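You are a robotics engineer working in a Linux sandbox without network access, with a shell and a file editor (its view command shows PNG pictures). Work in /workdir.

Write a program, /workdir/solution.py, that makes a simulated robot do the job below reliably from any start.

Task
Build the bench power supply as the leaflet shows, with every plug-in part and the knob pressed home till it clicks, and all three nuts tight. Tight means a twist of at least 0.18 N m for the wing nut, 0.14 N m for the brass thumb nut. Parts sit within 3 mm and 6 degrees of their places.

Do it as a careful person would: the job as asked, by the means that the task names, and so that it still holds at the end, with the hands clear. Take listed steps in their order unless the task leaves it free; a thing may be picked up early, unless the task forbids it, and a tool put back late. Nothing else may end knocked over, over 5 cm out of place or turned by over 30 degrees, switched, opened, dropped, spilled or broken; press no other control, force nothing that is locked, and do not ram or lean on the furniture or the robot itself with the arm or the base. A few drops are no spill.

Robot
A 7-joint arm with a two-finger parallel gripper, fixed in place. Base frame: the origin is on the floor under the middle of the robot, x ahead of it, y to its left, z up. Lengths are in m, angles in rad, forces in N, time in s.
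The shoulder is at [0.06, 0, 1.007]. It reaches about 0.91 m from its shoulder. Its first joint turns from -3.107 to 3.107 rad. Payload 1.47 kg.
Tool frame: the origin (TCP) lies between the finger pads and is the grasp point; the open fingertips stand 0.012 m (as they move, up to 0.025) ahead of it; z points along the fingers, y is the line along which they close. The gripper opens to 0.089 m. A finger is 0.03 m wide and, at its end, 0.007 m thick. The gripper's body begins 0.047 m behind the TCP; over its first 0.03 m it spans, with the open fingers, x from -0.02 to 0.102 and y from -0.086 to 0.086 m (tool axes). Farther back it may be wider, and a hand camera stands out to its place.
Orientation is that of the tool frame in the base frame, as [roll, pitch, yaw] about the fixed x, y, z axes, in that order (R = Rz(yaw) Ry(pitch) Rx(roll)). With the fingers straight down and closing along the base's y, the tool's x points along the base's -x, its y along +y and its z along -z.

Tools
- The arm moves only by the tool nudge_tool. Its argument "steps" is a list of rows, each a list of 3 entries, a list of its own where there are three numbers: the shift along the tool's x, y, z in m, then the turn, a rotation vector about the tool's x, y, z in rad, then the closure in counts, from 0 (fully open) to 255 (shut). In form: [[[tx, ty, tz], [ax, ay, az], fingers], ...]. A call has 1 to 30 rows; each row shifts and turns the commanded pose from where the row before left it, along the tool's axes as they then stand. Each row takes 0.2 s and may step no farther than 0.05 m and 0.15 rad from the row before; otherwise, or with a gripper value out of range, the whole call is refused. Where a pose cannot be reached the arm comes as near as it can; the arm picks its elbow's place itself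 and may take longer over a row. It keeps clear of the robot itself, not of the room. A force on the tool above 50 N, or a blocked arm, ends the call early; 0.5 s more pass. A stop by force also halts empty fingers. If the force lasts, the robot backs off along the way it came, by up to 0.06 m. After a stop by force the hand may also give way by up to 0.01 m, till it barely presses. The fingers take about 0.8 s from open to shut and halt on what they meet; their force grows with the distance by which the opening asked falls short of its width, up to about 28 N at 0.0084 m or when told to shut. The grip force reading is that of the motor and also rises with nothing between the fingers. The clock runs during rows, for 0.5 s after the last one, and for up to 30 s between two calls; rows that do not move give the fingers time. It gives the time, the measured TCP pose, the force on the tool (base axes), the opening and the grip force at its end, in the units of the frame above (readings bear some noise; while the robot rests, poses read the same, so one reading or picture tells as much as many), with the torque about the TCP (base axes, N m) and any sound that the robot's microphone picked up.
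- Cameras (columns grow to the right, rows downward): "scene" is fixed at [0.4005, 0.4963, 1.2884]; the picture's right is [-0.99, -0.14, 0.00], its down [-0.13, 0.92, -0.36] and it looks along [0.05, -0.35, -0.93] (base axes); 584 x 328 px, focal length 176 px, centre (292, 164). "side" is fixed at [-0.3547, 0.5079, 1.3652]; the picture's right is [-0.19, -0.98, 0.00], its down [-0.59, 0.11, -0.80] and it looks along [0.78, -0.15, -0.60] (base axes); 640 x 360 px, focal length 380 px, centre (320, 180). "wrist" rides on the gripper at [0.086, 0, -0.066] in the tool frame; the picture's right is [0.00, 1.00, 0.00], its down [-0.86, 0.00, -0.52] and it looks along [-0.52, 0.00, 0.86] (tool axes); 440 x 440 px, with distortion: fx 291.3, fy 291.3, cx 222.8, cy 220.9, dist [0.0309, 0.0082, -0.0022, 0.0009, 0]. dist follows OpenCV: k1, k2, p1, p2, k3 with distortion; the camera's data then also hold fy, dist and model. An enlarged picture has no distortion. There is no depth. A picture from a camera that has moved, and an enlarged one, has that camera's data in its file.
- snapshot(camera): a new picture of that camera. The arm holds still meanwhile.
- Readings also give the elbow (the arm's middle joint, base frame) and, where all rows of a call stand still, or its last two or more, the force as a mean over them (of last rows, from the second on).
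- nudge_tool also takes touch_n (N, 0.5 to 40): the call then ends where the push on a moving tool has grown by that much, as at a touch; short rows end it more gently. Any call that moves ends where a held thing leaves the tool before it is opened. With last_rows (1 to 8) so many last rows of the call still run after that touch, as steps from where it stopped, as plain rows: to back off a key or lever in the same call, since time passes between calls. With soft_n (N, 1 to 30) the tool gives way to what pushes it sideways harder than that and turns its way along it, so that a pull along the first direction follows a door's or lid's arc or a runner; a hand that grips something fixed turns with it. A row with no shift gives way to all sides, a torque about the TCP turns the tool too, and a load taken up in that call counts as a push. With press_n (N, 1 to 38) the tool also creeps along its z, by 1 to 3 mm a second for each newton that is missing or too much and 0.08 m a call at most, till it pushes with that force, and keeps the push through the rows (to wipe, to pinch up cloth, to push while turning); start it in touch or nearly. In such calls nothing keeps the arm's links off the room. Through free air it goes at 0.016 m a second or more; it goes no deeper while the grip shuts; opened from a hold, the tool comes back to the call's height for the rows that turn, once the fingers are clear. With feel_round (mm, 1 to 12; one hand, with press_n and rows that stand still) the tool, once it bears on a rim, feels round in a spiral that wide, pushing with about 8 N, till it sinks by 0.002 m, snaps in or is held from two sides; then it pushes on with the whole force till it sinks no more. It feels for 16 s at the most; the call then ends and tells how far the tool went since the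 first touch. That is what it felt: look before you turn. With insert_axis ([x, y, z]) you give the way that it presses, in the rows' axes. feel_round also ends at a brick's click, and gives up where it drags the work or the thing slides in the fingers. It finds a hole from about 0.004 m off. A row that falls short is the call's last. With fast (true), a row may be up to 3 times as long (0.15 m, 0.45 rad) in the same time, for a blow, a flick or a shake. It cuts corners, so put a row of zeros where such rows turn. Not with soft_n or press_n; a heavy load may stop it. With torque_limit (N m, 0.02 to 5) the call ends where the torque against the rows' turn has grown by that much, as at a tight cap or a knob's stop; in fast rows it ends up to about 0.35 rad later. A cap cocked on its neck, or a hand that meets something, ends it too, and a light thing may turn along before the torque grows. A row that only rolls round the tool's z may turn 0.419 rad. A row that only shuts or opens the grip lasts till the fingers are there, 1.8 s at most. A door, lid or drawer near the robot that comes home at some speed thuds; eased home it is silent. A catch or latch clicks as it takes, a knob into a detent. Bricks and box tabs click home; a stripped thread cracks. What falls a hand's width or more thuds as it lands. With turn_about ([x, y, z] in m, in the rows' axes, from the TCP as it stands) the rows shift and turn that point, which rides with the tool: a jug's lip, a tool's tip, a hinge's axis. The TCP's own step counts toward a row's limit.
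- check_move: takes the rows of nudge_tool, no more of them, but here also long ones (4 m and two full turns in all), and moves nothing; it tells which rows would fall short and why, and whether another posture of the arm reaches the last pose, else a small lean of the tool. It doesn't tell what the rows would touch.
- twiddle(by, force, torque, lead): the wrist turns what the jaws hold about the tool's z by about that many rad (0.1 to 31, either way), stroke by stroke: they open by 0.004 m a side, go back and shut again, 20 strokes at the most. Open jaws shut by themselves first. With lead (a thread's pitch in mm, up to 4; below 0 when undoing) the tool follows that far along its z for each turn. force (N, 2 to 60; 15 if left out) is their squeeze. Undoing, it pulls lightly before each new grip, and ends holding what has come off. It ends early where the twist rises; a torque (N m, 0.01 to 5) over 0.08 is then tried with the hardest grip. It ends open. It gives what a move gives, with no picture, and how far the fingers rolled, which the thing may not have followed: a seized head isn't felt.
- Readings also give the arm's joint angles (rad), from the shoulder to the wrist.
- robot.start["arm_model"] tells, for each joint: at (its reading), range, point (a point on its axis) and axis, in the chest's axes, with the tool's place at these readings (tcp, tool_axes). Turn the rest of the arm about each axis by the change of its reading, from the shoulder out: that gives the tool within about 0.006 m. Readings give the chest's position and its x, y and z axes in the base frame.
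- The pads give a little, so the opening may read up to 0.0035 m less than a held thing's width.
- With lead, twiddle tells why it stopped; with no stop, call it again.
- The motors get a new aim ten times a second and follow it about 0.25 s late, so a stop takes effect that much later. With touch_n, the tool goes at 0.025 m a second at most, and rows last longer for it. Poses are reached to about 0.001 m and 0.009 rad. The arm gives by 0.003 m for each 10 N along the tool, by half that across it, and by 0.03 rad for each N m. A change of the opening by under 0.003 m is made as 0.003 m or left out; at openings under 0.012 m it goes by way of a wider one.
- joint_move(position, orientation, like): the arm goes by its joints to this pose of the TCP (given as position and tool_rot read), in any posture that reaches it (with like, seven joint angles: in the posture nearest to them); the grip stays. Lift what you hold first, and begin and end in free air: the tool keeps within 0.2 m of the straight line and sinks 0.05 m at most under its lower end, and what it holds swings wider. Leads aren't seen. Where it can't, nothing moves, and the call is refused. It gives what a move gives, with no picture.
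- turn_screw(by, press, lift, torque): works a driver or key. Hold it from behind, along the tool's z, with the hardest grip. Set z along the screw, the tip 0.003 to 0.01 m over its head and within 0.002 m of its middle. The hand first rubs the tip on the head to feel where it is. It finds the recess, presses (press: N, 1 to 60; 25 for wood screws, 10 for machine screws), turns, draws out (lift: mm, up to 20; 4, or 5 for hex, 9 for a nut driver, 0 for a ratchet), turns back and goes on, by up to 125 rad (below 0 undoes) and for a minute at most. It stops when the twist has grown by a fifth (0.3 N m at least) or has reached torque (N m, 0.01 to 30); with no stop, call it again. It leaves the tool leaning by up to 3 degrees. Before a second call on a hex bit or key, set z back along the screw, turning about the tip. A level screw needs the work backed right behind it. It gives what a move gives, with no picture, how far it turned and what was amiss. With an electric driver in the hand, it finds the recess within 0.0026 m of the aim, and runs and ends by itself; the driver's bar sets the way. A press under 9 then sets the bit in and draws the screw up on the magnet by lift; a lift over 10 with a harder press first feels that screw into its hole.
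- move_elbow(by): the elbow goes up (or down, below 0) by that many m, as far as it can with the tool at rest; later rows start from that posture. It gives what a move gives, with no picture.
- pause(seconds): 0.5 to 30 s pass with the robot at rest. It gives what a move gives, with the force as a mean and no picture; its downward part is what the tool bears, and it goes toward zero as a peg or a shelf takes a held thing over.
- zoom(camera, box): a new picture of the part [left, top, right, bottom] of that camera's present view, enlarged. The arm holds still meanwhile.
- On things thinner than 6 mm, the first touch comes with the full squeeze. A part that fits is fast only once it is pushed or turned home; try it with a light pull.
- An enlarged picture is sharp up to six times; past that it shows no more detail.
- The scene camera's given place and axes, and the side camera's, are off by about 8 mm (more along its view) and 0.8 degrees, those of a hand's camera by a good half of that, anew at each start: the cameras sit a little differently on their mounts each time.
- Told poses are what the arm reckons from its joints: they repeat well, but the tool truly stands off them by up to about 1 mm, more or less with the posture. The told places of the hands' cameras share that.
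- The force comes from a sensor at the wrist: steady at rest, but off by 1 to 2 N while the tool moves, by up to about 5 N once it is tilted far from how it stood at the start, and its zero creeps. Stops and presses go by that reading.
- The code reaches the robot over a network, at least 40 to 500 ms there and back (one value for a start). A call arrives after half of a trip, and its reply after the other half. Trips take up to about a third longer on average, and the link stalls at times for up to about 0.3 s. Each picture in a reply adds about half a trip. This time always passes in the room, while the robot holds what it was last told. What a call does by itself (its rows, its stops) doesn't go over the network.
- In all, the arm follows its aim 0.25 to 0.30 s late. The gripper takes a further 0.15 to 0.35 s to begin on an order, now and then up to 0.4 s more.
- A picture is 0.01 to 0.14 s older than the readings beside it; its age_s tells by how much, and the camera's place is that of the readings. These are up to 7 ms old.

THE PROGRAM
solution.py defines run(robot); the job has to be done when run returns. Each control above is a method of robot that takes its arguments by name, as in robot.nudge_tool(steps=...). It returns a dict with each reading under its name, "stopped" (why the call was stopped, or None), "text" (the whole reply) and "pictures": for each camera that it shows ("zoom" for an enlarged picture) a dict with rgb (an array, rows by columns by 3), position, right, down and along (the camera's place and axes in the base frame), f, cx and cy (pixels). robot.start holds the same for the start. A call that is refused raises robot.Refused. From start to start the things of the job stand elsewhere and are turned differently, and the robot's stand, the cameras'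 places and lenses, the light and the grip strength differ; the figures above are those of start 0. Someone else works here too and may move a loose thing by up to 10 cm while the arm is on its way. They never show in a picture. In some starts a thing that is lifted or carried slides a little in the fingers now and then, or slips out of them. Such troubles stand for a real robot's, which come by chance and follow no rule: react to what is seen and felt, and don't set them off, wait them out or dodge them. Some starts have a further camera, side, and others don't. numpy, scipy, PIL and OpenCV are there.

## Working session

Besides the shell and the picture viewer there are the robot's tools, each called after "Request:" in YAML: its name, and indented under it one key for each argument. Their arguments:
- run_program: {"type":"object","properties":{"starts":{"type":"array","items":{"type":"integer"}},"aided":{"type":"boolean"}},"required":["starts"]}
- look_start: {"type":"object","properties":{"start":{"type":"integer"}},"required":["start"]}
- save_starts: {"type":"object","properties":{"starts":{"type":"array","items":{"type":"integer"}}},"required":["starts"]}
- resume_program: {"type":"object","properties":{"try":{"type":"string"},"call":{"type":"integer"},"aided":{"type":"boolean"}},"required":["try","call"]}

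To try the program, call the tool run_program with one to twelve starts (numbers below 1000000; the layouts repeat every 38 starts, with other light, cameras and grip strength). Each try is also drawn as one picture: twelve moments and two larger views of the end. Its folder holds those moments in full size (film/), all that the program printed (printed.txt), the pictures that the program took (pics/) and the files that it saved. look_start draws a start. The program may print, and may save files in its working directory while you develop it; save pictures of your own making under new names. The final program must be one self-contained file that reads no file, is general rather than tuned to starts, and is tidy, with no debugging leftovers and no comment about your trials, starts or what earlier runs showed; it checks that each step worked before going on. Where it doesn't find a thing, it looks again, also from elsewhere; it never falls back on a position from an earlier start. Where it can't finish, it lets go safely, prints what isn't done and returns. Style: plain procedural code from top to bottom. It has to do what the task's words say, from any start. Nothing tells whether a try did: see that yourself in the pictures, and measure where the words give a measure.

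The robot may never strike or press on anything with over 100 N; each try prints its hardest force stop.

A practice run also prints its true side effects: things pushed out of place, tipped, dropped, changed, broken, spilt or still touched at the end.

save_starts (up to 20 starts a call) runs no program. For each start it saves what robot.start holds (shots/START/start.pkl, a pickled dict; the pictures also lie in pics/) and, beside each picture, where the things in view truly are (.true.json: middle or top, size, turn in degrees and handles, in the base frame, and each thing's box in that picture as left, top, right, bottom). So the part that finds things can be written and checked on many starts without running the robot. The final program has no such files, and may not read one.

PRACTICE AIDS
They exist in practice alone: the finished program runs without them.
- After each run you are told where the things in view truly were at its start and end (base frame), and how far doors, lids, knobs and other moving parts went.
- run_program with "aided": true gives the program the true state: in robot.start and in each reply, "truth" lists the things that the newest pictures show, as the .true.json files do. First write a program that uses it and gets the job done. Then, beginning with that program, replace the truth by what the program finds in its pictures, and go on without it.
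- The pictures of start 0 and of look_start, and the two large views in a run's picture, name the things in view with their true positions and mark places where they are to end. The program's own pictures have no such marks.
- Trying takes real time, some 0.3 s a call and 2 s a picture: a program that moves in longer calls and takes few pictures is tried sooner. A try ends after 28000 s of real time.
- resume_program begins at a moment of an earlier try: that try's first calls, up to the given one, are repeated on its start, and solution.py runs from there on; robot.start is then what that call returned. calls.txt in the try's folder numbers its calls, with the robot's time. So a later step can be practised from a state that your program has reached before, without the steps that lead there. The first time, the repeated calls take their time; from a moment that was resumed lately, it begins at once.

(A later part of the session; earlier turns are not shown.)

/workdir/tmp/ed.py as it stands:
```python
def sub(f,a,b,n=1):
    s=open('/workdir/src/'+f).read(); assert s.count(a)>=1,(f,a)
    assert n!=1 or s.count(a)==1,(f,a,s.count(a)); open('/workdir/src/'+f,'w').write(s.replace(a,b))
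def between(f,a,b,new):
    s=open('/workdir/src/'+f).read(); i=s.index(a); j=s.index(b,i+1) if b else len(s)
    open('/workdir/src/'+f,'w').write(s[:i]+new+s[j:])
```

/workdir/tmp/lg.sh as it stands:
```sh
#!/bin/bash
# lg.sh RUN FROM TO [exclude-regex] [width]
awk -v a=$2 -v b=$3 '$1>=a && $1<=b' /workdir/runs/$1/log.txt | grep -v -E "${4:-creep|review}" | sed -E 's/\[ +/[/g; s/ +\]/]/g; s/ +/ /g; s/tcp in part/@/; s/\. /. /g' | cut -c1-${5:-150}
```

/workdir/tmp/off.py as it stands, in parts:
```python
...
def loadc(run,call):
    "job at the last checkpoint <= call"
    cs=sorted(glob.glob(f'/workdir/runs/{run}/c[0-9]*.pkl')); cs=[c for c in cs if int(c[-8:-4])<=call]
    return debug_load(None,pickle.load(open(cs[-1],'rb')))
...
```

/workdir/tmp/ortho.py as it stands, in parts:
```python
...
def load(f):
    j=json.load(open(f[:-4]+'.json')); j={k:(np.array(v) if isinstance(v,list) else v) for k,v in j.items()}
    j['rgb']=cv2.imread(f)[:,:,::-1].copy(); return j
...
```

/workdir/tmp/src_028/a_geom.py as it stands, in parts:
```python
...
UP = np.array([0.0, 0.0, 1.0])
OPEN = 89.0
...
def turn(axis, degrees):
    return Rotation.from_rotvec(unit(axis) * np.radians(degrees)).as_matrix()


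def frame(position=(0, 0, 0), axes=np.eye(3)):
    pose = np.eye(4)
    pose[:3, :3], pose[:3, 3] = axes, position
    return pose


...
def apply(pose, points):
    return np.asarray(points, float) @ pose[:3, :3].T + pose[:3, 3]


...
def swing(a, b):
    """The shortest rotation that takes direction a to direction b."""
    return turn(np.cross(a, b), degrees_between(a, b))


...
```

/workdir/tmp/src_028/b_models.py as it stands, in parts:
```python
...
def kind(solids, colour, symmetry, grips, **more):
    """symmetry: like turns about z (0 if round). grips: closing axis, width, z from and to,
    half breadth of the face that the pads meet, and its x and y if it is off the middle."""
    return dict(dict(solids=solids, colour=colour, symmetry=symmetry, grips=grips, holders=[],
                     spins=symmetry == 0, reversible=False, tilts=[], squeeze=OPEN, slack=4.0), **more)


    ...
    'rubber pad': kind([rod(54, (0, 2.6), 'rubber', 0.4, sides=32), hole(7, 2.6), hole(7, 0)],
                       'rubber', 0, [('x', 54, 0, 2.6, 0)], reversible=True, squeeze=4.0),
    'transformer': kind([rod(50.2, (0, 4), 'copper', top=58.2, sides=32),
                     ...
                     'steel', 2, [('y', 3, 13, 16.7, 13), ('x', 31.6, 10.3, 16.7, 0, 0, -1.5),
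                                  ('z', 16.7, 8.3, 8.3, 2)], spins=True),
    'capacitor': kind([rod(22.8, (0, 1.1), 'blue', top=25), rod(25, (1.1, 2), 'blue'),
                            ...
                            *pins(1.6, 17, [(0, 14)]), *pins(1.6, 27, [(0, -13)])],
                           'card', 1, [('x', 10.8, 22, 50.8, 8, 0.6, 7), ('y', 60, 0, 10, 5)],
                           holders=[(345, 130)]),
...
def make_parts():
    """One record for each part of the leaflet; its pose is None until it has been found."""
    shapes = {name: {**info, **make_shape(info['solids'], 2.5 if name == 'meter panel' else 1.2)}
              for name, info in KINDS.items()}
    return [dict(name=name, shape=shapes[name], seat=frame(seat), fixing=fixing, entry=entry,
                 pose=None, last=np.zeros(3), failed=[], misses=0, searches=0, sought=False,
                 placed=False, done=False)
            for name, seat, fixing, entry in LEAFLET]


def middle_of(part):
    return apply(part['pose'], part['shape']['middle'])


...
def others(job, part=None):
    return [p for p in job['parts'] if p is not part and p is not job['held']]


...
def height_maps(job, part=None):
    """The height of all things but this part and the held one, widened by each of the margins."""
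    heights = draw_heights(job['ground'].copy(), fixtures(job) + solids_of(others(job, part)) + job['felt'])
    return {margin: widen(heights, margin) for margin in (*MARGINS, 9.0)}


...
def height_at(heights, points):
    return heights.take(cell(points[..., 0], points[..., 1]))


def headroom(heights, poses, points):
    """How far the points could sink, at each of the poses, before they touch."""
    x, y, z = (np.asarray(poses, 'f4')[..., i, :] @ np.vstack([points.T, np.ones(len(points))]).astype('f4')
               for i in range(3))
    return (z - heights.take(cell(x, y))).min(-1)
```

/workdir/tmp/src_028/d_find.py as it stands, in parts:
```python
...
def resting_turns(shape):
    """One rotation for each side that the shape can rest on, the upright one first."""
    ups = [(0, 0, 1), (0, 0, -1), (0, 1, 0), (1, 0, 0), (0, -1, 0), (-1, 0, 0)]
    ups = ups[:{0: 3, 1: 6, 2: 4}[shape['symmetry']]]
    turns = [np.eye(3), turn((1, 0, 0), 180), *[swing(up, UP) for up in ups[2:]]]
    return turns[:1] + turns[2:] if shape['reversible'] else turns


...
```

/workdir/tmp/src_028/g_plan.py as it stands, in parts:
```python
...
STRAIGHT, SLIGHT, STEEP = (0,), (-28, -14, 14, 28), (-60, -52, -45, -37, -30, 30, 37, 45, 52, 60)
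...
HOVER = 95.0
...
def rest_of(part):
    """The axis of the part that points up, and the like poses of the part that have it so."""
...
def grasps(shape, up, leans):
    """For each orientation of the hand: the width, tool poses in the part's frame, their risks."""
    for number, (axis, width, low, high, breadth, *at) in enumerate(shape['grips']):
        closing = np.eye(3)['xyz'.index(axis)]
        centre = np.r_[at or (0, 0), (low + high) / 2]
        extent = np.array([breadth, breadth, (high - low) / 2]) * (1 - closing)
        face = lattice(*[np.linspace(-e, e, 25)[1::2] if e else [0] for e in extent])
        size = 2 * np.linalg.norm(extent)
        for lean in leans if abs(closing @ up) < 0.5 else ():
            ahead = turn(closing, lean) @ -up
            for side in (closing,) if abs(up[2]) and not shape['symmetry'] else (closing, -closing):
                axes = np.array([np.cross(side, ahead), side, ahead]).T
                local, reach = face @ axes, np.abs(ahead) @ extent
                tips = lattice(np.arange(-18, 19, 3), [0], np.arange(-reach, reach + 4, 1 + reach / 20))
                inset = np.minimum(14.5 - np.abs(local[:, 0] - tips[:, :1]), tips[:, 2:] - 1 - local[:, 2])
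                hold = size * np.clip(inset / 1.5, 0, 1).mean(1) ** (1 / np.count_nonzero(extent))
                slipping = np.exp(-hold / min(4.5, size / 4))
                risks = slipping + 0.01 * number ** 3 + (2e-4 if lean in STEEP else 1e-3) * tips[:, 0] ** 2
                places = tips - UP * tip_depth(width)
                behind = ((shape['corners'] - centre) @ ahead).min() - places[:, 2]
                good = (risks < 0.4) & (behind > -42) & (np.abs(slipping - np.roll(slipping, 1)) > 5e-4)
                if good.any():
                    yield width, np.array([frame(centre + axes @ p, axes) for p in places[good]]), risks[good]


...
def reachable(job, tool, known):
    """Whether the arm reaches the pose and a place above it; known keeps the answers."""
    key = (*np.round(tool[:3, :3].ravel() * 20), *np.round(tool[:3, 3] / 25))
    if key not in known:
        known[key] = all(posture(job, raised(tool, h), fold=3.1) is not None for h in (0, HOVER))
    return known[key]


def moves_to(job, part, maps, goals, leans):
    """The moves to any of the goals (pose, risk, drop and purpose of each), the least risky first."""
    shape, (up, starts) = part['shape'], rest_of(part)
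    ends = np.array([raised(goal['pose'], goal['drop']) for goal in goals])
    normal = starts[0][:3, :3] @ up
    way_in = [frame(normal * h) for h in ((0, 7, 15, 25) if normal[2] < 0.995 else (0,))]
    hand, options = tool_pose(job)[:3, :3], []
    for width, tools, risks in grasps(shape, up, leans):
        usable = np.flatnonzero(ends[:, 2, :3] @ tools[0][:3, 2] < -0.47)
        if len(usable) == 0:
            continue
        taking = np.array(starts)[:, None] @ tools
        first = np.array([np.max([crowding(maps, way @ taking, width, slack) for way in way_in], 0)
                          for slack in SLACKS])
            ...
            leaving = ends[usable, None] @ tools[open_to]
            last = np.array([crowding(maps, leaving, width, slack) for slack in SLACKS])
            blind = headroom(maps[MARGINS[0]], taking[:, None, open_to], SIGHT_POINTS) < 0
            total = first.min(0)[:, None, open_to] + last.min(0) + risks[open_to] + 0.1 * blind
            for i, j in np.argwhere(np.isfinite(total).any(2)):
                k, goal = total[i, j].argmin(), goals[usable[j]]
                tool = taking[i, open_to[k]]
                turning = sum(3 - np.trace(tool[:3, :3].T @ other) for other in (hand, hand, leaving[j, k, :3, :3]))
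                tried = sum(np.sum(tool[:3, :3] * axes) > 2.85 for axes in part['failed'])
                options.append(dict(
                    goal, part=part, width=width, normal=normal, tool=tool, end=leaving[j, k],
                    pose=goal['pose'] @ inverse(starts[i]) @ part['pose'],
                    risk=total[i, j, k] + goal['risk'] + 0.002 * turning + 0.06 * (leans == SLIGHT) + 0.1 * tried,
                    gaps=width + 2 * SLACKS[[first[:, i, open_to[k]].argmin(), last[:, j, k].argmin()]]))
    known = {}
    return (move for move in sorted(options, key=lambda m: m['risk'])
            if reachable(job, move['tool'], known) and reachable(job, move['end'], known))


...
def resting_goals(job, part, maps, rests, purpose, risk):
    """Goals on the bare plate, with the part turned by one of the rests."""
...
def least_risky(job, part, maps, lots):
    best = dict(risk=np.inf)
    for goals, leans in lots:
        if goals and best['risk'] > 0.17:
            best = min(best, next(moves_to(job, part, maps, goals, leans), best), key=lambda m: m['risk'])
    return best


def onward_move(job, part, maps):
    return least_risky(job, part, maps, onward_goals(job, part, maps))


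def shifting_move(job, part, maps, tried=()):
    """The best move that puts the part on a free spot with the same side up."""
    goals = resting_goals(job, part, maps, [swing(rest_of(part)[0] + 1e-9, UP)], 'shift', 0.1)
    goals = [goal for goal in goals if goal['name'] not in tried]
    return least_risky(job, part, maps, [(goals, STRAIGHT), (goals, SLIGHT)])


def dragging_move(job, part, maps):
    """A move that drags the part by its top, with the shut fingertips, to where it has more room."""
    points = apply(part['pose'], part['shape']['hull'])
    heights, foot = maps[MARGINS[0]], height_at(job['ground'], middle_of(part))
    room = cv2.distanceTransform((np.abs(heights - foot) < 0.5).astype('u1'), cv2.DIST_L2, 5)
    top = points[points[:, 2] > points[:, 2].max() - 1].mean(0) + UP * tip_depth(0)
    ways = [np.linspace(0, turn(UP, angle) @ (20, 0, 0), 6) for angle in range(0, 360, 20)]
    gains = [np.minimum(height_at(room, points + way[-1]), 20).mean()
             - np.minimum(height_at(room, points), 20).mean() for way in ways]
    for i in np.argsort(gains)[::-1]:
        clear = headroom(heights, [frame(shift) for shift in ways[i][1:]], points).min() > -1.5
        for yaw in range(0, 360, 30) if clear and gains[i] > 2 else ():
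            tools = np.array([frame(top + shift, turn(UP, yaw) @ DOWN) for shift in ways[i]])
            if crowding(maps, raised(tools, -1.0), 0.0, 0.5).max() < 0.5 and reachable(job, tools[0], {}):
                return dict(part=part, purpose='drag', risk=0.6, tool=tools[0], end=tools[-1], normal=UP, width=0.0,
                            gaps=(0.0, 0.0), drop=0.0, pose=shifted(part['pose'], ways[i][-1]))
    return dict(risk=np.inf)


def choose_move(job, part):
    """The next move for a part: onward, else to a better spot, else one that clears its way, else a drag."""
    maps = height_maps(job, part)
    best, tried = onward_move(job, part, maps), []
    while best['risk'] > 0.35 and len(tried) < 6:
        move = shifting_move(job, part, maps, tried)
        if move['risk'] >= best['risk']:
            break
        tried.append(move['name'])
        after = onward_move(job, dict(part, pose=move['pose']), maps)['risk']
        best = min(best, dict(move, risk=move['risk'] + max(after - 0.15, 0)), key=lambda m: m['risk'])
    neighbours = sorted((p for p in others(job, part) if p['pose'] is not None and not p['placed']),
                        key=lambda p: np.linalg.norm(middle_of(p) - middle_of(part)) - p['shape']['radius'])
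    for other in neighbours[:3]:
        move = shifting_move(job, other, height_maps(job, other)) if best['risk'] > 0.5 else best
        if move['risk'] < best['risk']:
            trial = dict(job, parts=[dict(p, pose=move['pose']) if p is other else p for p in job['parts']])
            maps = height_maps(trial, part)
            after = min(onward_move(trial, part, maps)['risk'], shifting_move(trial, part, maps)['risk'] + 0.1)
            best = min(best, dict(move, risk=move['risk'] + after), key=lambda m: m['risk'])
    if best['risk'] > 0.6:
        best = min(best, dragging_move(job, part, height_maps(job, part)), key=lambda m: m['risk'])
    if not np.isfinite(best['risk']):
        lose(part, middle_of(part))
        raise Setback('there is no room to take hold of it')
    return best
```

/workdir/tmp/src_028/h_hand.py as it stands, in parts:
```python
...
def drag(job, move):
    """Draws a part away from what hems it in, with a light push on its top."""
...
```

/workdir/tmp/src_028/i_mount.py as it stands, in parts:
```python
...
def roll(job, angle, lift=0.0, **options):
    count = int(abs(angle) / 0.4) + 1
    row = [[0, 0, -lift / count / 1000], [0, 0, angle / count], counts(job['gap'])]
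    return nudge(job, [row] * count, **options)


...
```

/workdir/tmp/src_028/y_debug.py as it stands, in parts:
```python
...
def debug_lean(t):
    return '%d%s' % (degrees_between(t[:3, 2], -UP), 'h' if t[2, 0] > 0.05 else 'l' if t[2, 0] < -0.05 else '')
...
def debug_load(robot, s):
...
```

View /workdir/tmp/t.png

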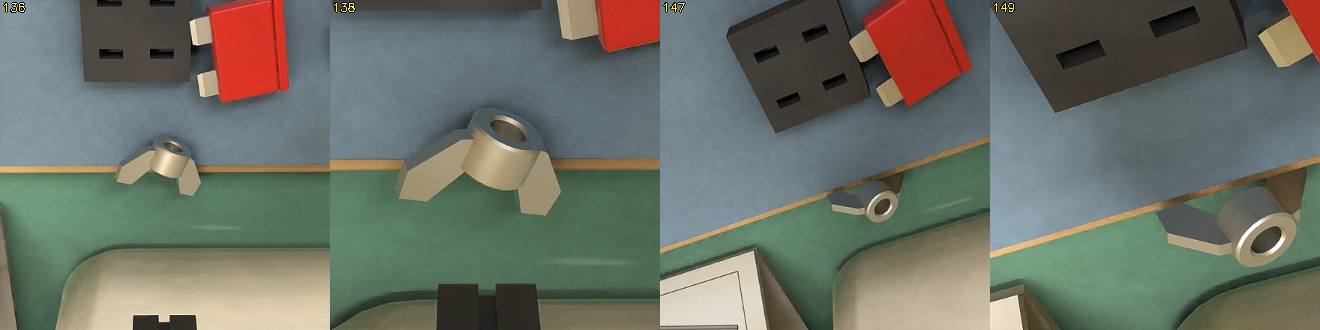

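```bash
cd /workdir/tmp; cat > e2.py <<'EOF'
from off import *
def show(tag,m):
    if np.isfinite(m['risk']): print(tag,m['purpose'],'%.2f'%m['risk'],debug_lean(m['tool']),debug_lean(m['end']),m['width'])
    else: print(tag,'inf')
job=loadc('028_start6',132); part=job['parts'][3]
maps=height_maps(job,part)
show('onward',onward_move(job,part,maps)); show('shift',shifting_move(job,part,maps))
goals = resting_goals(job, part, maps, [swing(rest_of(part)[0] + 1e-9, UP)], 'shift', 0.1)
show('steep shift',least_risky(job,part,maps,[(goals,STEEP)]))
job=loadc('028_start6',1360)
for c in (1034,1360): 
    job=loadc('028_start6',c); print([ (i,p['done']) for i,p in enumerate(job['parts']) if i>15])
EOF
python e2.py; grep -n "thumb nut" ../runs/028_start6/log.txt | sed -E 's/\[ +/[/g; s/ +\]/]/g; s/ +/ /g' | cut -c1-150 | sed -n 3,14p; python ins.py 028 'nut' | cut -c1-130
```

```text
onward inf
shift inf
steep shift shift 0.38 58h 60h 31.6
[(16, True), (17, True), (18, False), (19, False)]
[(16, True), (17, True), (18, False), (19, False)]
581: 962 move thumb nut mount 0.03 0 0 w 19.8 drop 0.0 [26.8 26.8] tcp in part [0. -0. 27.2] to [-75.2 99.89 59.02]
582: 968 close thumb nut c0.48 e0.87 [424.63 167.06 -4.41] up [-0. 0. 1.] [-0.29 7.72 0.04] [0. 0. -1.64]
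583: 968 move thumb nut mount 0.03 0 0 w 19.8 drop 0.0 [26.8 26.8] tcp in part [0. 0. 27.2] to [-75.2 99.89 59.02]
588: 974 ref thumb nut c0.00 e0.84 [424.29 167.2 -4.55] up [0. 0. 1.] [-0.17 -0.06 -0.17] [0.01 -0. -0.]
590: 980 held thumb nut c0.00 e0.93 [-75.06 99.94 77.78] up [0. -0. 1.] [0.02 0.03 0.02] [-0.01 0. 0.]
622:1034 seat thumb nut c0.48 e0.88 [-75.51 99.91 59.82] up [-0. 0. 1.] [-0.32 0.02 -0.2] [-0.01 -0.21 -3.66]
624:1034 CHECKPOINT thumb nut clock 1738 cpu 235 real 2940 mem 346
625:1034 move thumb nut turn 0.34 27l 60h w 19.8 drop 5.5 [26.8 26.8] tcp in part [0.13 19.21 22.05] to [282. -4. 0.05]
626:1040 close thumb nut c0.53 e0.80 [262.85 -58.5 -1.38] up [-0. 1. -0.] [1.86 5.81 -0.23] [2.89 -0.11 0.92]
627:1040 move thumb nut shift 0.30 0 0 w 19.8 drop 0.0 [26.8 26.8] tcp in part [-0. 22. 16.5] to [278.11 1.21 9.69]
628:1046 close thumb nut c0.46 e0.79 [262.92 -57.97 -1.29] up [-0. 1. -0.] [0.07 0.53 0.02] [0. -0. -0.4]
629:1046 move thumb nut shift 0.32 0 0 w 19.8 drop 0.0 [26.8 26.8] tcp in part [-0. 22. 16.5] to [278.11 1.21 9.69]Traceback (most recent call last):
  File "/workdir/tmp/ins.py", line 11, in <module>
    m=re.search(r'move (.*) (mount|hold|turn|shift) \S+ (\S+) (\S+) w (\S+) drop (\S+)',l); name,purpose,lean,wd,drop=m[1],m[2],m[4],m[5],m[6]
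                                                                                                                      ~^^^
TypeError: 'NoneType' object is not subscriptable
```

```bash
cd /workdir/tmp; cat > e3.py <<'EOF'
from ed import *
sub('g_plan.py',"""                behind = ((shape['corners'] - centre) @ ahead).min() - places[:, 2]
                good = (risks < 0.4) & (behind > -42) & (np.abs(slipping - np.roll(slipping, 1)) > 5e-4)
""","""                body = (shape['edges'][:, :3] - centre) @ axes
                wide = body[np.abs(body[:, 1]) > width / 2 + 1.5]
                clear = ((np.abs(wide[:, 0] - tips[:, :1]) > 15) | (wide[:, 2] > tips[:, 2:] - 0.5)).all(1)
                clear &= body[:, 2].min() - places[:, 2] > -42
                good = clear & (risks < 0.4) & (np.abs(slipping - np.roll(slipping, 1)) > 5e-4)
""")
sub('g_plan.py',"for h in (0, HOVER))","for h in (0, 18, 50, HOVER))")
sub('g_plan.py',"""    return least_risky(job, part, maps, [(goals, STRAIGHT), (goals, SLIGHT)])""","""    return least_risky(job, part, maps, [(goals, STRAIGHT), (goals, SLIGHT), (goals, STEEP)])""")
sub('g_plan.py',"""'shift', 0.1)
    goals = [goal""","""'shift', 0.1 + 0.1 * part['shifts'])
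    goals = [goal""")
sub('g_plan.py',"""                tried = sum(np.sum(tool[:3, :3] * axes) > 2.85 for axes in part['failed'])
""","""                tried = sum(np.sum(pose[:3, :3] * axes) > 2.85
                            for axes in part['failed'] for pose in (tool, leaving[j, k]))
""")
sub('g_plan.py',"+ 0.06 * (leans == SLIGHT) + 0.1 * tried,","+ 0.06 * (leans != STRAIGHT) + 0.05 * tried,")
between('g_plan.py',"def choose_move(job, part):","    if best['risk'] > 0.6:",'''def own_move(job, part):
    """The best move of the part itself: onward, or else to a spot from where it can go onward."""
    maps = height_maps(job, part)
    best, tried = onward_move(job, part, maps), []
    while best['risk'] > 0.4 and len(tried) < 6:
        move = shifting_move(job, part, maps, tried)
        if move['risk'] >= best['risk']:
            break
        tried.append(move['name'])
        after = onward_move(job, dict(part, pose=move['pose']), maps)['risk']
        best = min(best, dict(move, risk=move['risk'] + max(after - 0.2, 0)), key=lambda m: m['risk'])
    return best


def choose_move(job, part):
    """The next move for a part: its own, else one of a neighbour that clears its way, else a drag."""
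    best = own_move(job, part)
    neighbours = sorted((p for p in others(job, part) if p['pose'] is not None and not p['placed']),
                        key=lambda p: np.linalg.norm(middle_of(p) - middle_of(part)) - p['shape']['radius'])
    for other in neighbours[:3]:
        move = shifting_move(job, other, height_maps(job, other)) if best['risk'] > 0.55 else best
        if move['risk'] < best['risk']:
            trial = dict(job, parts=[dict(p, pose=move['pose']) if p is other else p for p in job['parts']])
            best = min(best, dict(move, risk=move['risk'] + own_move(trial, part)['risk']), key=lambda m: m['risk'])
''')
sub('g_plan.py',"    if best['risk'] > 0.6:\n","    if best['risk'] > 0.8:\n")
sub('g_plan.py',"purpose='drag', risk=0.6,","purpose='drag', risk=0.8,")
sub('g_plan.py',"if goals and best['risk'] > 0.17:","if goals and best['risk'] > (0.4 if leans == STEEP else 0.17):")
sub('b_models.py',"failed=[], misses=0,","failed=[], shifts=0, misses=0,")
sub('b_models.py',"""                                  ('z', 16.7, 8.3, 8.3, 2)], spins=True),""","""                                  ('z', 16.7, 8.3, 8.3, 2), ('y', 13.6, 0, 8.5, 0)], spins=True),""")
sub('b_models.py',"""('y', 60, 0, 10, 5)],""","""('y', 60, 0, 10, 5),
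                                       ('y', 51.5, 39.3, 49.1, 3.6, 0.5, 1.15)],""")
EOF
python e3.py; cat > mc.py <<'EOF'
from off import *
import collections
STARTS=[2,5,7,11,13,14,15,16,17,18,19,6]
def state(st,i):
    for c in sorted(glob.glob(f'/workdir/runs/028_start{st}/c[0-9]*.pkl')):
        s=pickle.load(open(c,'rb'))
        if s['held'] is None and s['parts'][i]['pose'] is not None and not s['parts'][i]['done'] and (i==0 or s['parts'][i-1]['done']): return s
def case(seed):
    rng=np.random.default_rng(seed)
    i=PARTS[seed%len(PARTS)]; st=STARTS[rng.integers(12)]
    s=state(st,i)
    if s is None: return None
    job=debug_load(None,s); part=job['parts'][i]; shape=part['shape']
    maps=height_maps(job,part); rests=resting_turns(shape)
    side=rng.integers(len(rests))
    if i in (0,1,2,16): side=0 if rng.random()<.7 or i in (0,1) else 1
    if i==8: side=[3,5][rng.integers(2)]
    if i in (6,7,9,10,11) and side==0: side=3
    if i in (12,13): side=2
    for _ in range(200):
        p=middle_of(part)+(part['seat'][:3,3]-middle_of(part))*rng.random()**2+rng.normal(size=3)*45
        pose=frame(p,turn(UP,rng.uniform(0,360))@rests[side])@frame(-shape['middle'])
        pose[2,3]-=headroom(maps[0.7],pose,shape['hull'])
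        low=apply(pose,shape['hull']); z=low[:,2].min()
        under=height_at(maps[0.7],p)
        if abs(z-under)<1 and z<13 and p[1]>-80 and p[0]>-440: break
    else: return None
    part['pose']=pose; seq=[]; t=time.time(); ok=False
    for n in range(7):
        try: m=choose_move(job,part)
        except Setback: seq.append('NONE'); break
        seq.append('%s%s%.2f/%s/%s/w%d'%('' if m['part'] is part else 'N',m['purpose'][0],m['risk'],debug_lean(m['tool']),debug_lean(m['end']),m['width']))
        if m['purpose']=='mount': ok=True; break
        m['part']['pose']=m['pose']; m['part']['shifts']+=m['purpose']=='shift'
    return ok,'%d s%d %s side%d at %s z%.0f %s %.0fs'%(seed,st,part['name'],side,np.round(p[:2]),z,' '.join(seq),time.time()-t)
if __name__=='__main__':
    PARTS=eval(sys.argv[3]) if len(sys.argv)>3 else list(range(20))
    for seed in range(int(sys.argv[1]),int(sys.argv[2])):
        r=case(seed)
        if r: print('ok  ' if r[0] else 'FAIL',r[1],flush=True)
EOF
cd ..; ./build.sh z_dev; cd tmp; export OMP_NUM_THREADS=1 OPENBLAS_NUM_THREADS=1; (timeout 500 python mc.py 0 200 > mc0.txt &  timeout 500 python mc.py 200 400 > mc1.txt; wait); cat mc0.txt mc1.txt | wc -l; grep -h FAIL mc0.txt mc1.txt | cut -c1-170
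```

```text
278
FAIL 0 s19 rubber pad side0 at [-347.  152.] z-0 NONE 3s
FAIL 12 s16 yellow fuse side2 at [-51. 171.] z12 NONE 1s
FAIL 16 s15 meter panel side0 at [-10. -17.] z0 NONE 3s
FAIL 20 s19 rubber pad side0 at [-367.  156.] z-0 d0.80/0/0/w0 NONE 5s
FAIL 40 s15 rubber pad side0 at [-166.  212.] z0 NONE 4s
FAIL 56 s13 meter panel side0 at [-16. -23.] z0 NONE 1s
FAIL 60 s7 rubber pad side0 at [-287.  129.] z0 d0.80/0/0/w0 NONE 6s
FAIL 76 s15 meter panel side1 at [-15.  32.] z-0 t0.07/29h/60l/w40 NONE 31s
FAIL 80 s19 rubber pad side0 at [-394.  157.] z0 d0.80/0/0/w0 d0.80/0/0/w0 NONE 8s
FAIL 96 s18 meter panel side1 at [-81.  11.] z0 t0.14/29l/60h/w40 NONE 27s
FAIL 100 s18 rubber pad side0 at [-305.  260.] z-0 NONE 2s
FAIL 116 s7 meter panel side1 at [-6. 21.] z1 t0.07/29h/60l/w40 NONE 30s
FAIL 200 s2 rubber pad side0 at [-326.  256.] z0 NONE 4s
FAIL 216 s6 meter panel side1 at [44. 38.] z1 t0.13/29h/60l/w40 NONE 27s
FAIL 217 s17 thumb nut side2 at [ 92. 132.] z12 NONE 1s
FAIL 248 s15 regulator card side5 at [333. 233.] z8 NONE 7s
FAIL 256 s14 meter panel side1 at [-1. 47.] z-0 t0.21/29l/60h/w40 NONE 28s
FAIL 260 s6 rubber pad side0 at [-96. 190.] z12 NONE 4s
FAIL 320 s11 rubber pad side0 at [-300.  153.] z-0 NONE 5s
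FAIL 336 s13 meter panel side0 at [-14. -24.] z0 NONE 1s
```

```bash
cd /workdir/tmp; grep -h -E "SETBACK.*(slipped|not where|slid too)" ../runs/0[12]*/log.txt | sed -E 's/^ *[0-9]+ SETBACK //; s/.* the (.*) (slipped|is not|has slid).*/\1 \2/' | sort | uniq -c | sort -k2 | tr '\n' ';'; echo; grep -E "SETBACK.*(slipped)" ../runs/0[12]*/log.txt | sed -E 's/.*runs.//; s/.log.txt: */ /; s/SETBACK.* the (.*) slipped.*/\1/' | tr '\n' ';'; echo; grep -h "^ok" mc0.txt mc1.txt | awk '{print NF}' | sort -n | uniq -c | tr '\n' ' '; grep -h "^ok" mc0.txt mc1.txt | grep -E "[a-z](0\.[5-9]|1\.)[0-9]+/" | cut -c1-150 | head -30
```

```text
      8 capacitor is not;      1 capacitor slipped;      1 orange relay is not;      1 orange relay slipped;      1 purple relay is not;      2 rectifier is not;      8 regulator card is not;      1 regulator card slipped;      9 spacer is not;      1 terminal block slipped;      2 thumb nut has slid;      2 thumb nut is not;      3 thumb nut slipped;      1 transformer is not;      2 white relay is not;      1 white relay slipped;      2 yellow fuse is not;
023_start1 569 orange relay;024_start4 718 thumb nut;025_start7 795 white relay;026_start4 510 thumb nut;026_start4 658 thumb nut;028_start14 368 capacitor;028_start15 479 regulator card;028_start7 497 terminal block;
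     37 11      60 12      89 13      60 14       8 15       4 16 ok   68 s14 regulator card side5 at [270. 143.] z0 h0.52/59h/30l/w60 m0.01/0/0/w10 7s
ok   83 s17 wing nut side1 at [-209.  222.] z-0 s0.61/0/0/w13 t0.38/59h/30l/w13 t0.11/29l/60h/w31 m0.01/0/0/w3 17s
ok   88 s15 regulator card side5 at [255. 148.] z-0 s0.53/0/0/w60 h0.48/59h/30l/w60 m0.01/0/0/w10 12s
ok   103 s15 wing nut side1 at [-237.  -58.] z-11 d0.80/0/0/w0 t0.38/59h/30l/w13 t0.11/29l/60h/w31 m0.01/0/0/w3 3s
ok   108 s2 regulator card side5 at [239. 144.] z-0 Ns0.64/0/0/w28 h0.54/51h/37l/w60 m0.01/0/0/w10 26s
ok   117 s5 thumb nut side2 at [347. 259.] z0 s0.53/59h/60h/w13 t0.31/59h/30l/w19 m0.03/0/0/w19 3s
ok   123 s2 wing nut side2 at [-128.  180.] z12 s0.55/0/0/w16 t0.24/59h/30l/w31 m0.02/0/0/w3 11s
ok   128 s17 regulator card side5 at [292. 114.] z-0 s0.52/0/0/w60 h0.48/59h/30l/w60 m0.01/0/0/w10 17s
ok   208 s19 regulator card side5 at [456. 190.] z-11 s0.75/29h/29h/w60 h0.48/59h/30l/w60 m0.01/0/0/w10 18s
ok   228 s16 regulator card side5 at [248.  71.] z-0 h0.52/59h/30l/w60 m0.01/0/0/w10 3s
ok   236 s15 meter panel side0 at [ 73. -45.] z-0 m0.56/0/0/w40 3s
ok   243 s19 wing nut side1 at [-88. 114.] z12 t0.60/37l/53h/w13 t0.11/29l/60h/w31 m0.01/0/0/w3 3s
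ok   253 s16 red fuse side2 at [-103.   58.] z-0 h0.62/44h/45l/w29 m0.01/0/0/w10 5s
ok   263 s19 wing nut side1 at [-183.   67.] z0 s0.66/0/0/w13 t0.37/59h/30l/w13 t0.13/44h/45l/w31 m0.01/0/0/w3 21s
ok   268 s17 regulator card side3 at [286. 111.] z-0 s0.50/0/0/w51 m0.34/36h/52l/w51 5s
ok   308 s16 regulator card side5 at [294. 147.] z-0 Ns0.66/1/0/w28 h0.55/51h/37l/w60 m0.01/0/0/w10 28s
ok   323 s18 wing nut side1 at [-176.  235.] z0 s0.53/0/0/w31 t0.40/44h/45l/w13 t0.11/29l/60h/w31 m0.01/0/0/w3 7s
ok   340 s2 rubber pad side0 at [-128.  180.] z12 d0.80/0/0/w0 m0.17/0/0/w54 4s
ok   348 s7 regulator card side5 at [268. 214.] z8 s0.54/0/0/w60 h0.49/59h/30l/w60 m0.02/0/0/w10 13s
```

```bash
cd /workdir/tmp; for x in 023_start1:569 024_start4:718 025_start7:795 026_start4:510 026_start4:658 028_start14:368 028_start15:479 028_start7:497; do r=${x%:*}; c=${x#*:}; echo "== $x"; grep -A1 -E "^$c " ../runs/$r/calls_full.txt | tr '\n' ' ' | sed -E 's/tool_rot.*(stopped)/\1/; s/ +/ /g' | cut -c1-200; echo; ./lg.sh $r $((c-14)) $((c+12)) 'creep|review|CHECK|SETB|grip|local|rise' 110 | grep -E "ref|search|move" | head -3; done
```

```text
== 023_start1:569
569 nudge_tool {'steps': 26} clock: 821.9 | position: [0.4059, 0.2824, 0.8667] | stopped in row 15: the held thing left the tool; the commanded pose is now the measured one 

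 560 move orange relay mount 0.01 0 0 w 28 drop 0.0 [35. 35.] @ [-0. 0. 38.46] to [-11.4 158.12 19.57]
 580 search orange relay c0.26 e0.83 [186.44 88.78 13.83] up [0. 1. -0.]
 580 move orange relay shift 0.36 0 0 w 40.4 drop 0.0 [47.4 47.4] @ [-0. 19.23 14.2] to [262.17 15.99 14.]
== 024_start4:718
718 nudge_tool {'steps': 2} clock: 1174.4 | position: [0.3242, -0.428, 0.7925] | tool_rot: [3.141, 0.0, -0.221] | ft_force: [0.0, -0.7, -0.3] | mean force: [0.02, -0.61, -0.21] | wrist_torque: [0.09, 

 704 move thumb nut mount 0.04 0 0 w 20 drop 0.0 [27. 27.] @ [-0. 0. 26.75] to [75.53 99.75 57.97]
 710 move thumb nut mount 0.04 0 0 w 20 drop 0.0 [27. 27.] @ [0. 0. 26.75] to [75.53 99.75 57.97]
 716 ref thumb nut c0.00 e0.83 [358.47 -14.64 6.22] up [0. -0. 1.] [0.31 -0.16 0.31] [-0. -0. -0.]
== 025_start7:795
795 nudge_tool {'steps': 3} clock: 1617.5 | position: [0.3606, -0.3455, 0.8618] | stopped in row 3: the held thing left the tool; the commanded pose is now the measured one 

 781 move white relay mount 0.01 0 0 w 28 drop 0.0 [35. 35.] @ [0. 0. 38.46] to [26.78 158.38 18.73]
 786 move white relay mount 0.01 0 0 w 28 drop 0.0 [35. 35.] @ [0. 0. 38.46] to [26.78 158.38 18.73]
 792 ref white relay c0.00 e0.76 [276.54 20.24 20.28] up [0. -0. 1.] [0.15 -0.22 0.14] [0.01 0. -0.01]
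== 026_start4:510
510 nudge_tool {'steps': 3} clock: 840.7 | position: [0.2745, -0.2737, 0.8497] | stopped in row 3: the held thing left the tool; the commanded pose is now the measured one 

 501 move thumb nut mount 0.06 0 0 w 19.8 drop 0.0 [26.8 26.8] @ [0. -3. 27.2] to [-74.5 100.35 58.99]
 507 ref thumb nut c0.00 e0.84 [204.65 -60.99 -4.42] up [-0. 0. 1.] [-0.2 -0.07 -0.19] [-0. -0. -0.]
 521 search thumb nut c0.02 e0.37 LEAN [190.82 -71.42 -0.84] up [-0.34 0.93 -0.1]
== 026_start4:658
658 nudge_tool {'steps': 30} clock: 1016.9 | position: [0.3833, -0.1535, 0.8484] | stopped in row 9: the held thing left the tool; the commanded pose is now the measured one 

 647 move thumb nut mount 0.04 0 0 w 19.8 drop 0.0 [26.8 26.8] @ [0. -0. 27.2] to [-74.5 100.35 58.99]
 653 ref thumb nut c0.00 e0.85 [263.31 -17.56 7.02] up [-0. -0. 1.] [-0.16 0.17 -0.15] [0.01 -0. 0.]
== 028_start14:368
368 nudge_tool {'steps': 21} clock: 509.9 | position: [0.4873, 0.2569, 0.8642] | stopped in row 4: the held thing left the tool; the commanded pose is now the measured one 

 358 move capacitor turn 0.02 29l 60h w 25 drop 0.0 [32. 32.] @ [0. 18.43 32.14] to [-252. -16. -0.]
 364 ref capacitor c0.00 e0.95 [283.14 161.23 12.46] up [0. 1. -0.] [-0.2 0.05 -0.19] [0. -0.01 -0.01]
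 379 search capacitor c0.80 e0.73 [229.76 128.91 12.18] up [0. 1. -0.]
== 028_start15:479
479 nudge_tool {'steps': 8} clock: 665.8 | position: [0.6833, 0.2543, 0.849] | stopped in row 4: the held thing left the tool; the commanded pose is now the measured one 

 469 move regulator card mount 0.01 0 0 w 10.8 drop 0.0 [17.8 17.8] @ [0.6 7. 53.23] to [113.92 205.35 20.01]
 475 ref regulator card c0.00 e0.73 [345.31 129.95 31.35] up [-0. -0. 1.] [-0.04 0.46 -0.04] [0.07 0. 0.02]
 490 search regulator card NONE
== 028_start7:497
497 nudge_tool {'steps': 10} clock: 866.1 | position: [0.4764, -0.3463, 0.8532] | stopped in row 10: the held thing left the tool; the commanded pose is now the measured one 

 487 move terminal block shift 0.38 14l 14l w 29.3 drop 0.0 [36.3 36.3] @ [22.83 -2.6 8.6] to [281.49 146.68 6
 493 ref terminal block c0.00 e0.88 [437.77 229.41 -4.54] up [1. -0. -0.] [0.07 0.15 0.07] [0.02 0. -0.01]
 508 search terminal block c0.84 e0.70 [296.3 138.72 6.06] up [1. -0. 0.]
```

```bash
cd /workdir/tmp; sed -i 's/m=re.search(r.move (.\*) (mount|hold|turn|shift)/m=re.search(r'"'"'move (.*) (mount|hold|turn|shift|drag)/' ins.py; python ins.py 028 'nut' | cut -c1-130; cat > e4.py <<'EOF'
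from ed import *
sub('b_models.py',"""('y', 51.5, 39.3, 49.1, 3.6, 0.5, 1.15)],""","""('y', 51.5, 39.3, 49.1, 3.6, 0.5, 1.15), ('y', 58, 10, 52.2, 0.8, -4, 0)],""")
sub('b_models.py',"reversible=True, squeeze=4.0),","reversible=True, squeeze=4.0, dig=2.5),")
sub('b_models.py',"squeeze=OPEN, slack=4.0), **more)","squeeze=OPEN, slack=4.0, dig=0.0), **more)")
sub('b_models.py',"""    half breadth of the face that the pads meet, and its x and y if it is off the middle.\"\"\"""","""    half breadth of the face that the pads meet, and its x and y if it is off the middle.
    dig: how far the fingertips may bear on what a thin part lies on.\"\"\"""")
sub('g_plan.py',"slipping + 0.01 * number ** 3 +","slipping + 0.01 * min(number ** 3, 10) +")
sub('g_plan.py',"way_in = [frame(normal * h) for h","way_in = [frame(normal * (h + shape['dig'])) for h")
EOF
python e4.py; cd ..; ./build.sh z_dev; cd tmp; export OMP_NUM_THREADS=1 OPENBLAS_NUM_THREADS=1; (timeout 100 python mc.py 0 10 [0] > mc0.txt &  timeout 100 python mc.py 0 12 [8] > mc1.txt; wait); cat mc0.txt mc1.txt | cut -c1-150
```

```text
11/181 wing n m w3 d0 L0 h loc(0.0,0.2) T0.9(-0.4,0.1) =>0.9
11/835 thumb  m w19.8 d0 L0 h loc(-0.1,0.2) T1.3(-0.0,-0.4) =>1.31
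11/905 thumb  m w19.8 d0 L0 h loc(0.1,0.2) T0.8(0.1,-0.1) =>0.75
13/191 wing n m w3 d0 L0 h loc(-0.2,0.7) T0.4(0.4,0.2) =>0.44
13/902 thumb  m w19.8 d0 L0 h loc(-0.0,-0.2) T1.2(0.1,-0.2) =>1.25
13/967 thumb  m w19.8 d0 L0 h loc(-0.1,0.4) T1.2(0.1,-0.3) =>1.18
14/243 wing n m w3 d0 L0 h loc(-0.3,0.1) T0.5(0.1,0.0) =>0.48
14/990 thumb  m w19.8 d0 L0 h loc(0.2,-0.3) T1.8(-0.5,-0.1) T1.8(-0.5,-0.1) P9 z55.4 tz-0.20 =>-1.0
14/1054 thumb  m w19.8 d0 L0 h loc(-0.2,0.1) T1.4(-0.2,0.2) =>1.37
15/214 wing n m w3 d0 L0 h loc(-0.4,0.2) T0.4(0.4,-0.0) =>0.36
15/1471 thumb  m w19.8 d0 L0 h loc(-0.1,-0.2) T1.4(0.2,-0.3) =>1.44
15/1537 thumb  m w19.8 d0 L0 h loc(-0.4,0.5) T1.3(0.1,-0.2) =>1.3
16/199 wing n m w3 d0 L0 h loc(0.1,0.0) T0.3(0.4,-0.2) =>0.29
16/900 thumb  m w19.8 d0 L0 h loc(0.6,-0.3) T1.4(-0.7,-0.3) =>1.43
16/968 thumb  m w19.8 d0 L0 h loc(-0.1,0.6) T1.6(-0.3,0.1) =>1.61
17/169 wing n m w3 d0 L0 h loc(0.0,0.1) T0.9(-0.1,-0.3) =>0.87
17/885 thumb  m w19.8 d0 L0 h loc(-0.0,0.3) T1.6(-0.3,-0.2) =>1.63
17/952 thumb  m w19.8 d0 L0 h loc(-0.0,-0.5) T1.4(0.2,-0.2) =>1.36
18/208 wing n m w3 d0 L0 h loc(-0.0,0.7) T2.6(0.2,0.1) =>0.61
18/856 thumb  m w19.8 d0 L0 h loc(-0.1,-0.1) T1.2(0.0,-0.3) =>1.22
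18/929 thumb  m w19.8 d0 L0 h loc(0.1,0.7) T1.5(-0.1,-0.2) =>1.5
19/198 wing n m w3 d0 L0 h loc(0.2,0.4) T0.4(0.2,0.4) =>0.44
19/1282 thumb  m w19.8 d0 L0 h loc(0.3,0.2) T1.6(0.2,-0.4) =>1.61
19/1348 thumb  m w19.8 d0 L0 h loc(0.2,-0.3) T1.3(0.0,0.2) =>1.27
2/277 wing n m w3 d0 L0 h loc(0.3,-0.1) T0.7(-0.3,-0.1) =>0.69
2/997 thumb  m w19.8 d0 L0 h loc(-0.1,0.1) T1.2(-0.5,-0.0) =>1.19
2/1066 thumb  m w19.8 d0 L0 h loc(0.0,0.1) T1.7(-0.4,-0.2) =>1.66
5/171 wing n m w3 d0 L0 h loc(-0.1,0.1) T0.5(0.2,-0.4) =>0.54
5/862 thumb  m w19.8 d0 L0 h loc(0.1,0.1) T0.8(-0.5,0.1) =>0.8
5/926 thumb  m w19.8 d0 L0 h loc(-0.3,-0.4) T1.1(0.2,-0.0) =>1.11
6/985 thumb  m w19.8 d0 L0 h loc(0.5,0.3) T0.5(-0.3,-0.6) =>0.49
6/1406 thumb  m w19.8 d0 L0 h loc(0.8,0.1) T2.6(-0.4,0.1) T2.2(0.1,-0.3) P9 z52.2 tz-0.02 =>-4.02
6/1795 thumb  m w19.8 d0 L0 h loc(0.7,0.7) T2.1(0.3,0.1) T2.1(0.4,0.2) P9 z52.8 tz-0.03 =>-4.03
7/180 wing n m w3 d0 L0 h loc(-0.1,-0.2) T0.2(0.3,0.2) =>0.23
7/1042 thumb  m w19.8 d0 L0 h loc(0.1,-0.1) T1.7(0.1,0.1) T1.7(0.1,0.1) P9 z57.6 tz-0.04 =>0.92
7/1105 thumb  m w19.8 d0 L0 S loc(-0.5,-0.1) T1.5(0.1,-0.1) =>1.45
ok   0 s19 rubber pad side0 at [-347.  152.] z-0 m0.17/0/0/w54 0s
ok   1 s14 rubber pad side0 at [-394.  251.] z-0 m0.37/27h/27h/w54 0s
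ok   2 s19 rubber pad side0 at [-89. 213.] z12 m0.17/0/0/w54 0s
ok   3 s18 rubber pad side0 at [-341.  202.] z10 m0.08/0/0/w54 0s
ok   4 s17 rubber pad side0 at [-82. 217.] z12 m0.17/0/0/w54 0s
ok   5 s17 rubber pad side0 at [-258.  261.] z-0 s0.34/45h/45h/w54 m0.17/0/0/w54 1s
ok   6 s14 rubber pad side0 at [-314.  256.] z-0 m0.28/0/0/w54 0s
ok   7 s6 rubber pad side0 at [-199.  181.] z-0 m0.17/0/0/w54 0s
ok   8 s17 rubber pad side0 at [-394.  242.] z-0 m0.37/28h/28h/w54 0s
ok   9 s14 rubber pad side0 at [-222.  261.] z11 m0.31/27h/28h/w54 0s
ok   0 s19 regulator card side5 at [190. 114.] z0 m0.28/29l/60h/w58 0s
ok   1 s14 regulator card side5 at [272. 131.] z-0 h0.31/36h/53l/w58 m0.01/0/0/w10 0s
ok   2 s19 regulator card side3 at [180. 145.] z-0 m0.35/36h/52l/w51 0s
ok   3 s18 regulator card side3 at [196. 221.] z8 s0.32/0/0/w60 m0.34/29l/59h/w51 3s
ok   4 s17 regulator card side5 at [266. 143.] z0 m0.31/51h/38l/w58 0s
ok   5 s17 regulator card side3 at [261. 126.] z0 m0.34/36h/52l/w51 0s
ok   6 s14 regulator card side5 at [355. 156.] z8 m0.28/36l/52h/w58 0s
ok   7 s6 regulator card side5 at [166. 155.] z0 s0.41/0/0/w60 m0.28/29l/59h/w58 9s
ok   8 s17 regulator card side3 at [227. 143.] z-0 m0.34/36h/52l/w51 0s
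ok   9 s14 regulator card side5 at [459. 167.] z-11 s0.39/0/0/w58 m0.28/29l/59h/w58 1s
ok   10 s18 regulator card side3 at [339. 147.] z8 h0.31/29h/60l/w58 m0.01/0/0/w10 0s
ok   11 s5 regulator card side5 at [238. 144.] z-0 m0.28/29l/59h/w58 0s
```

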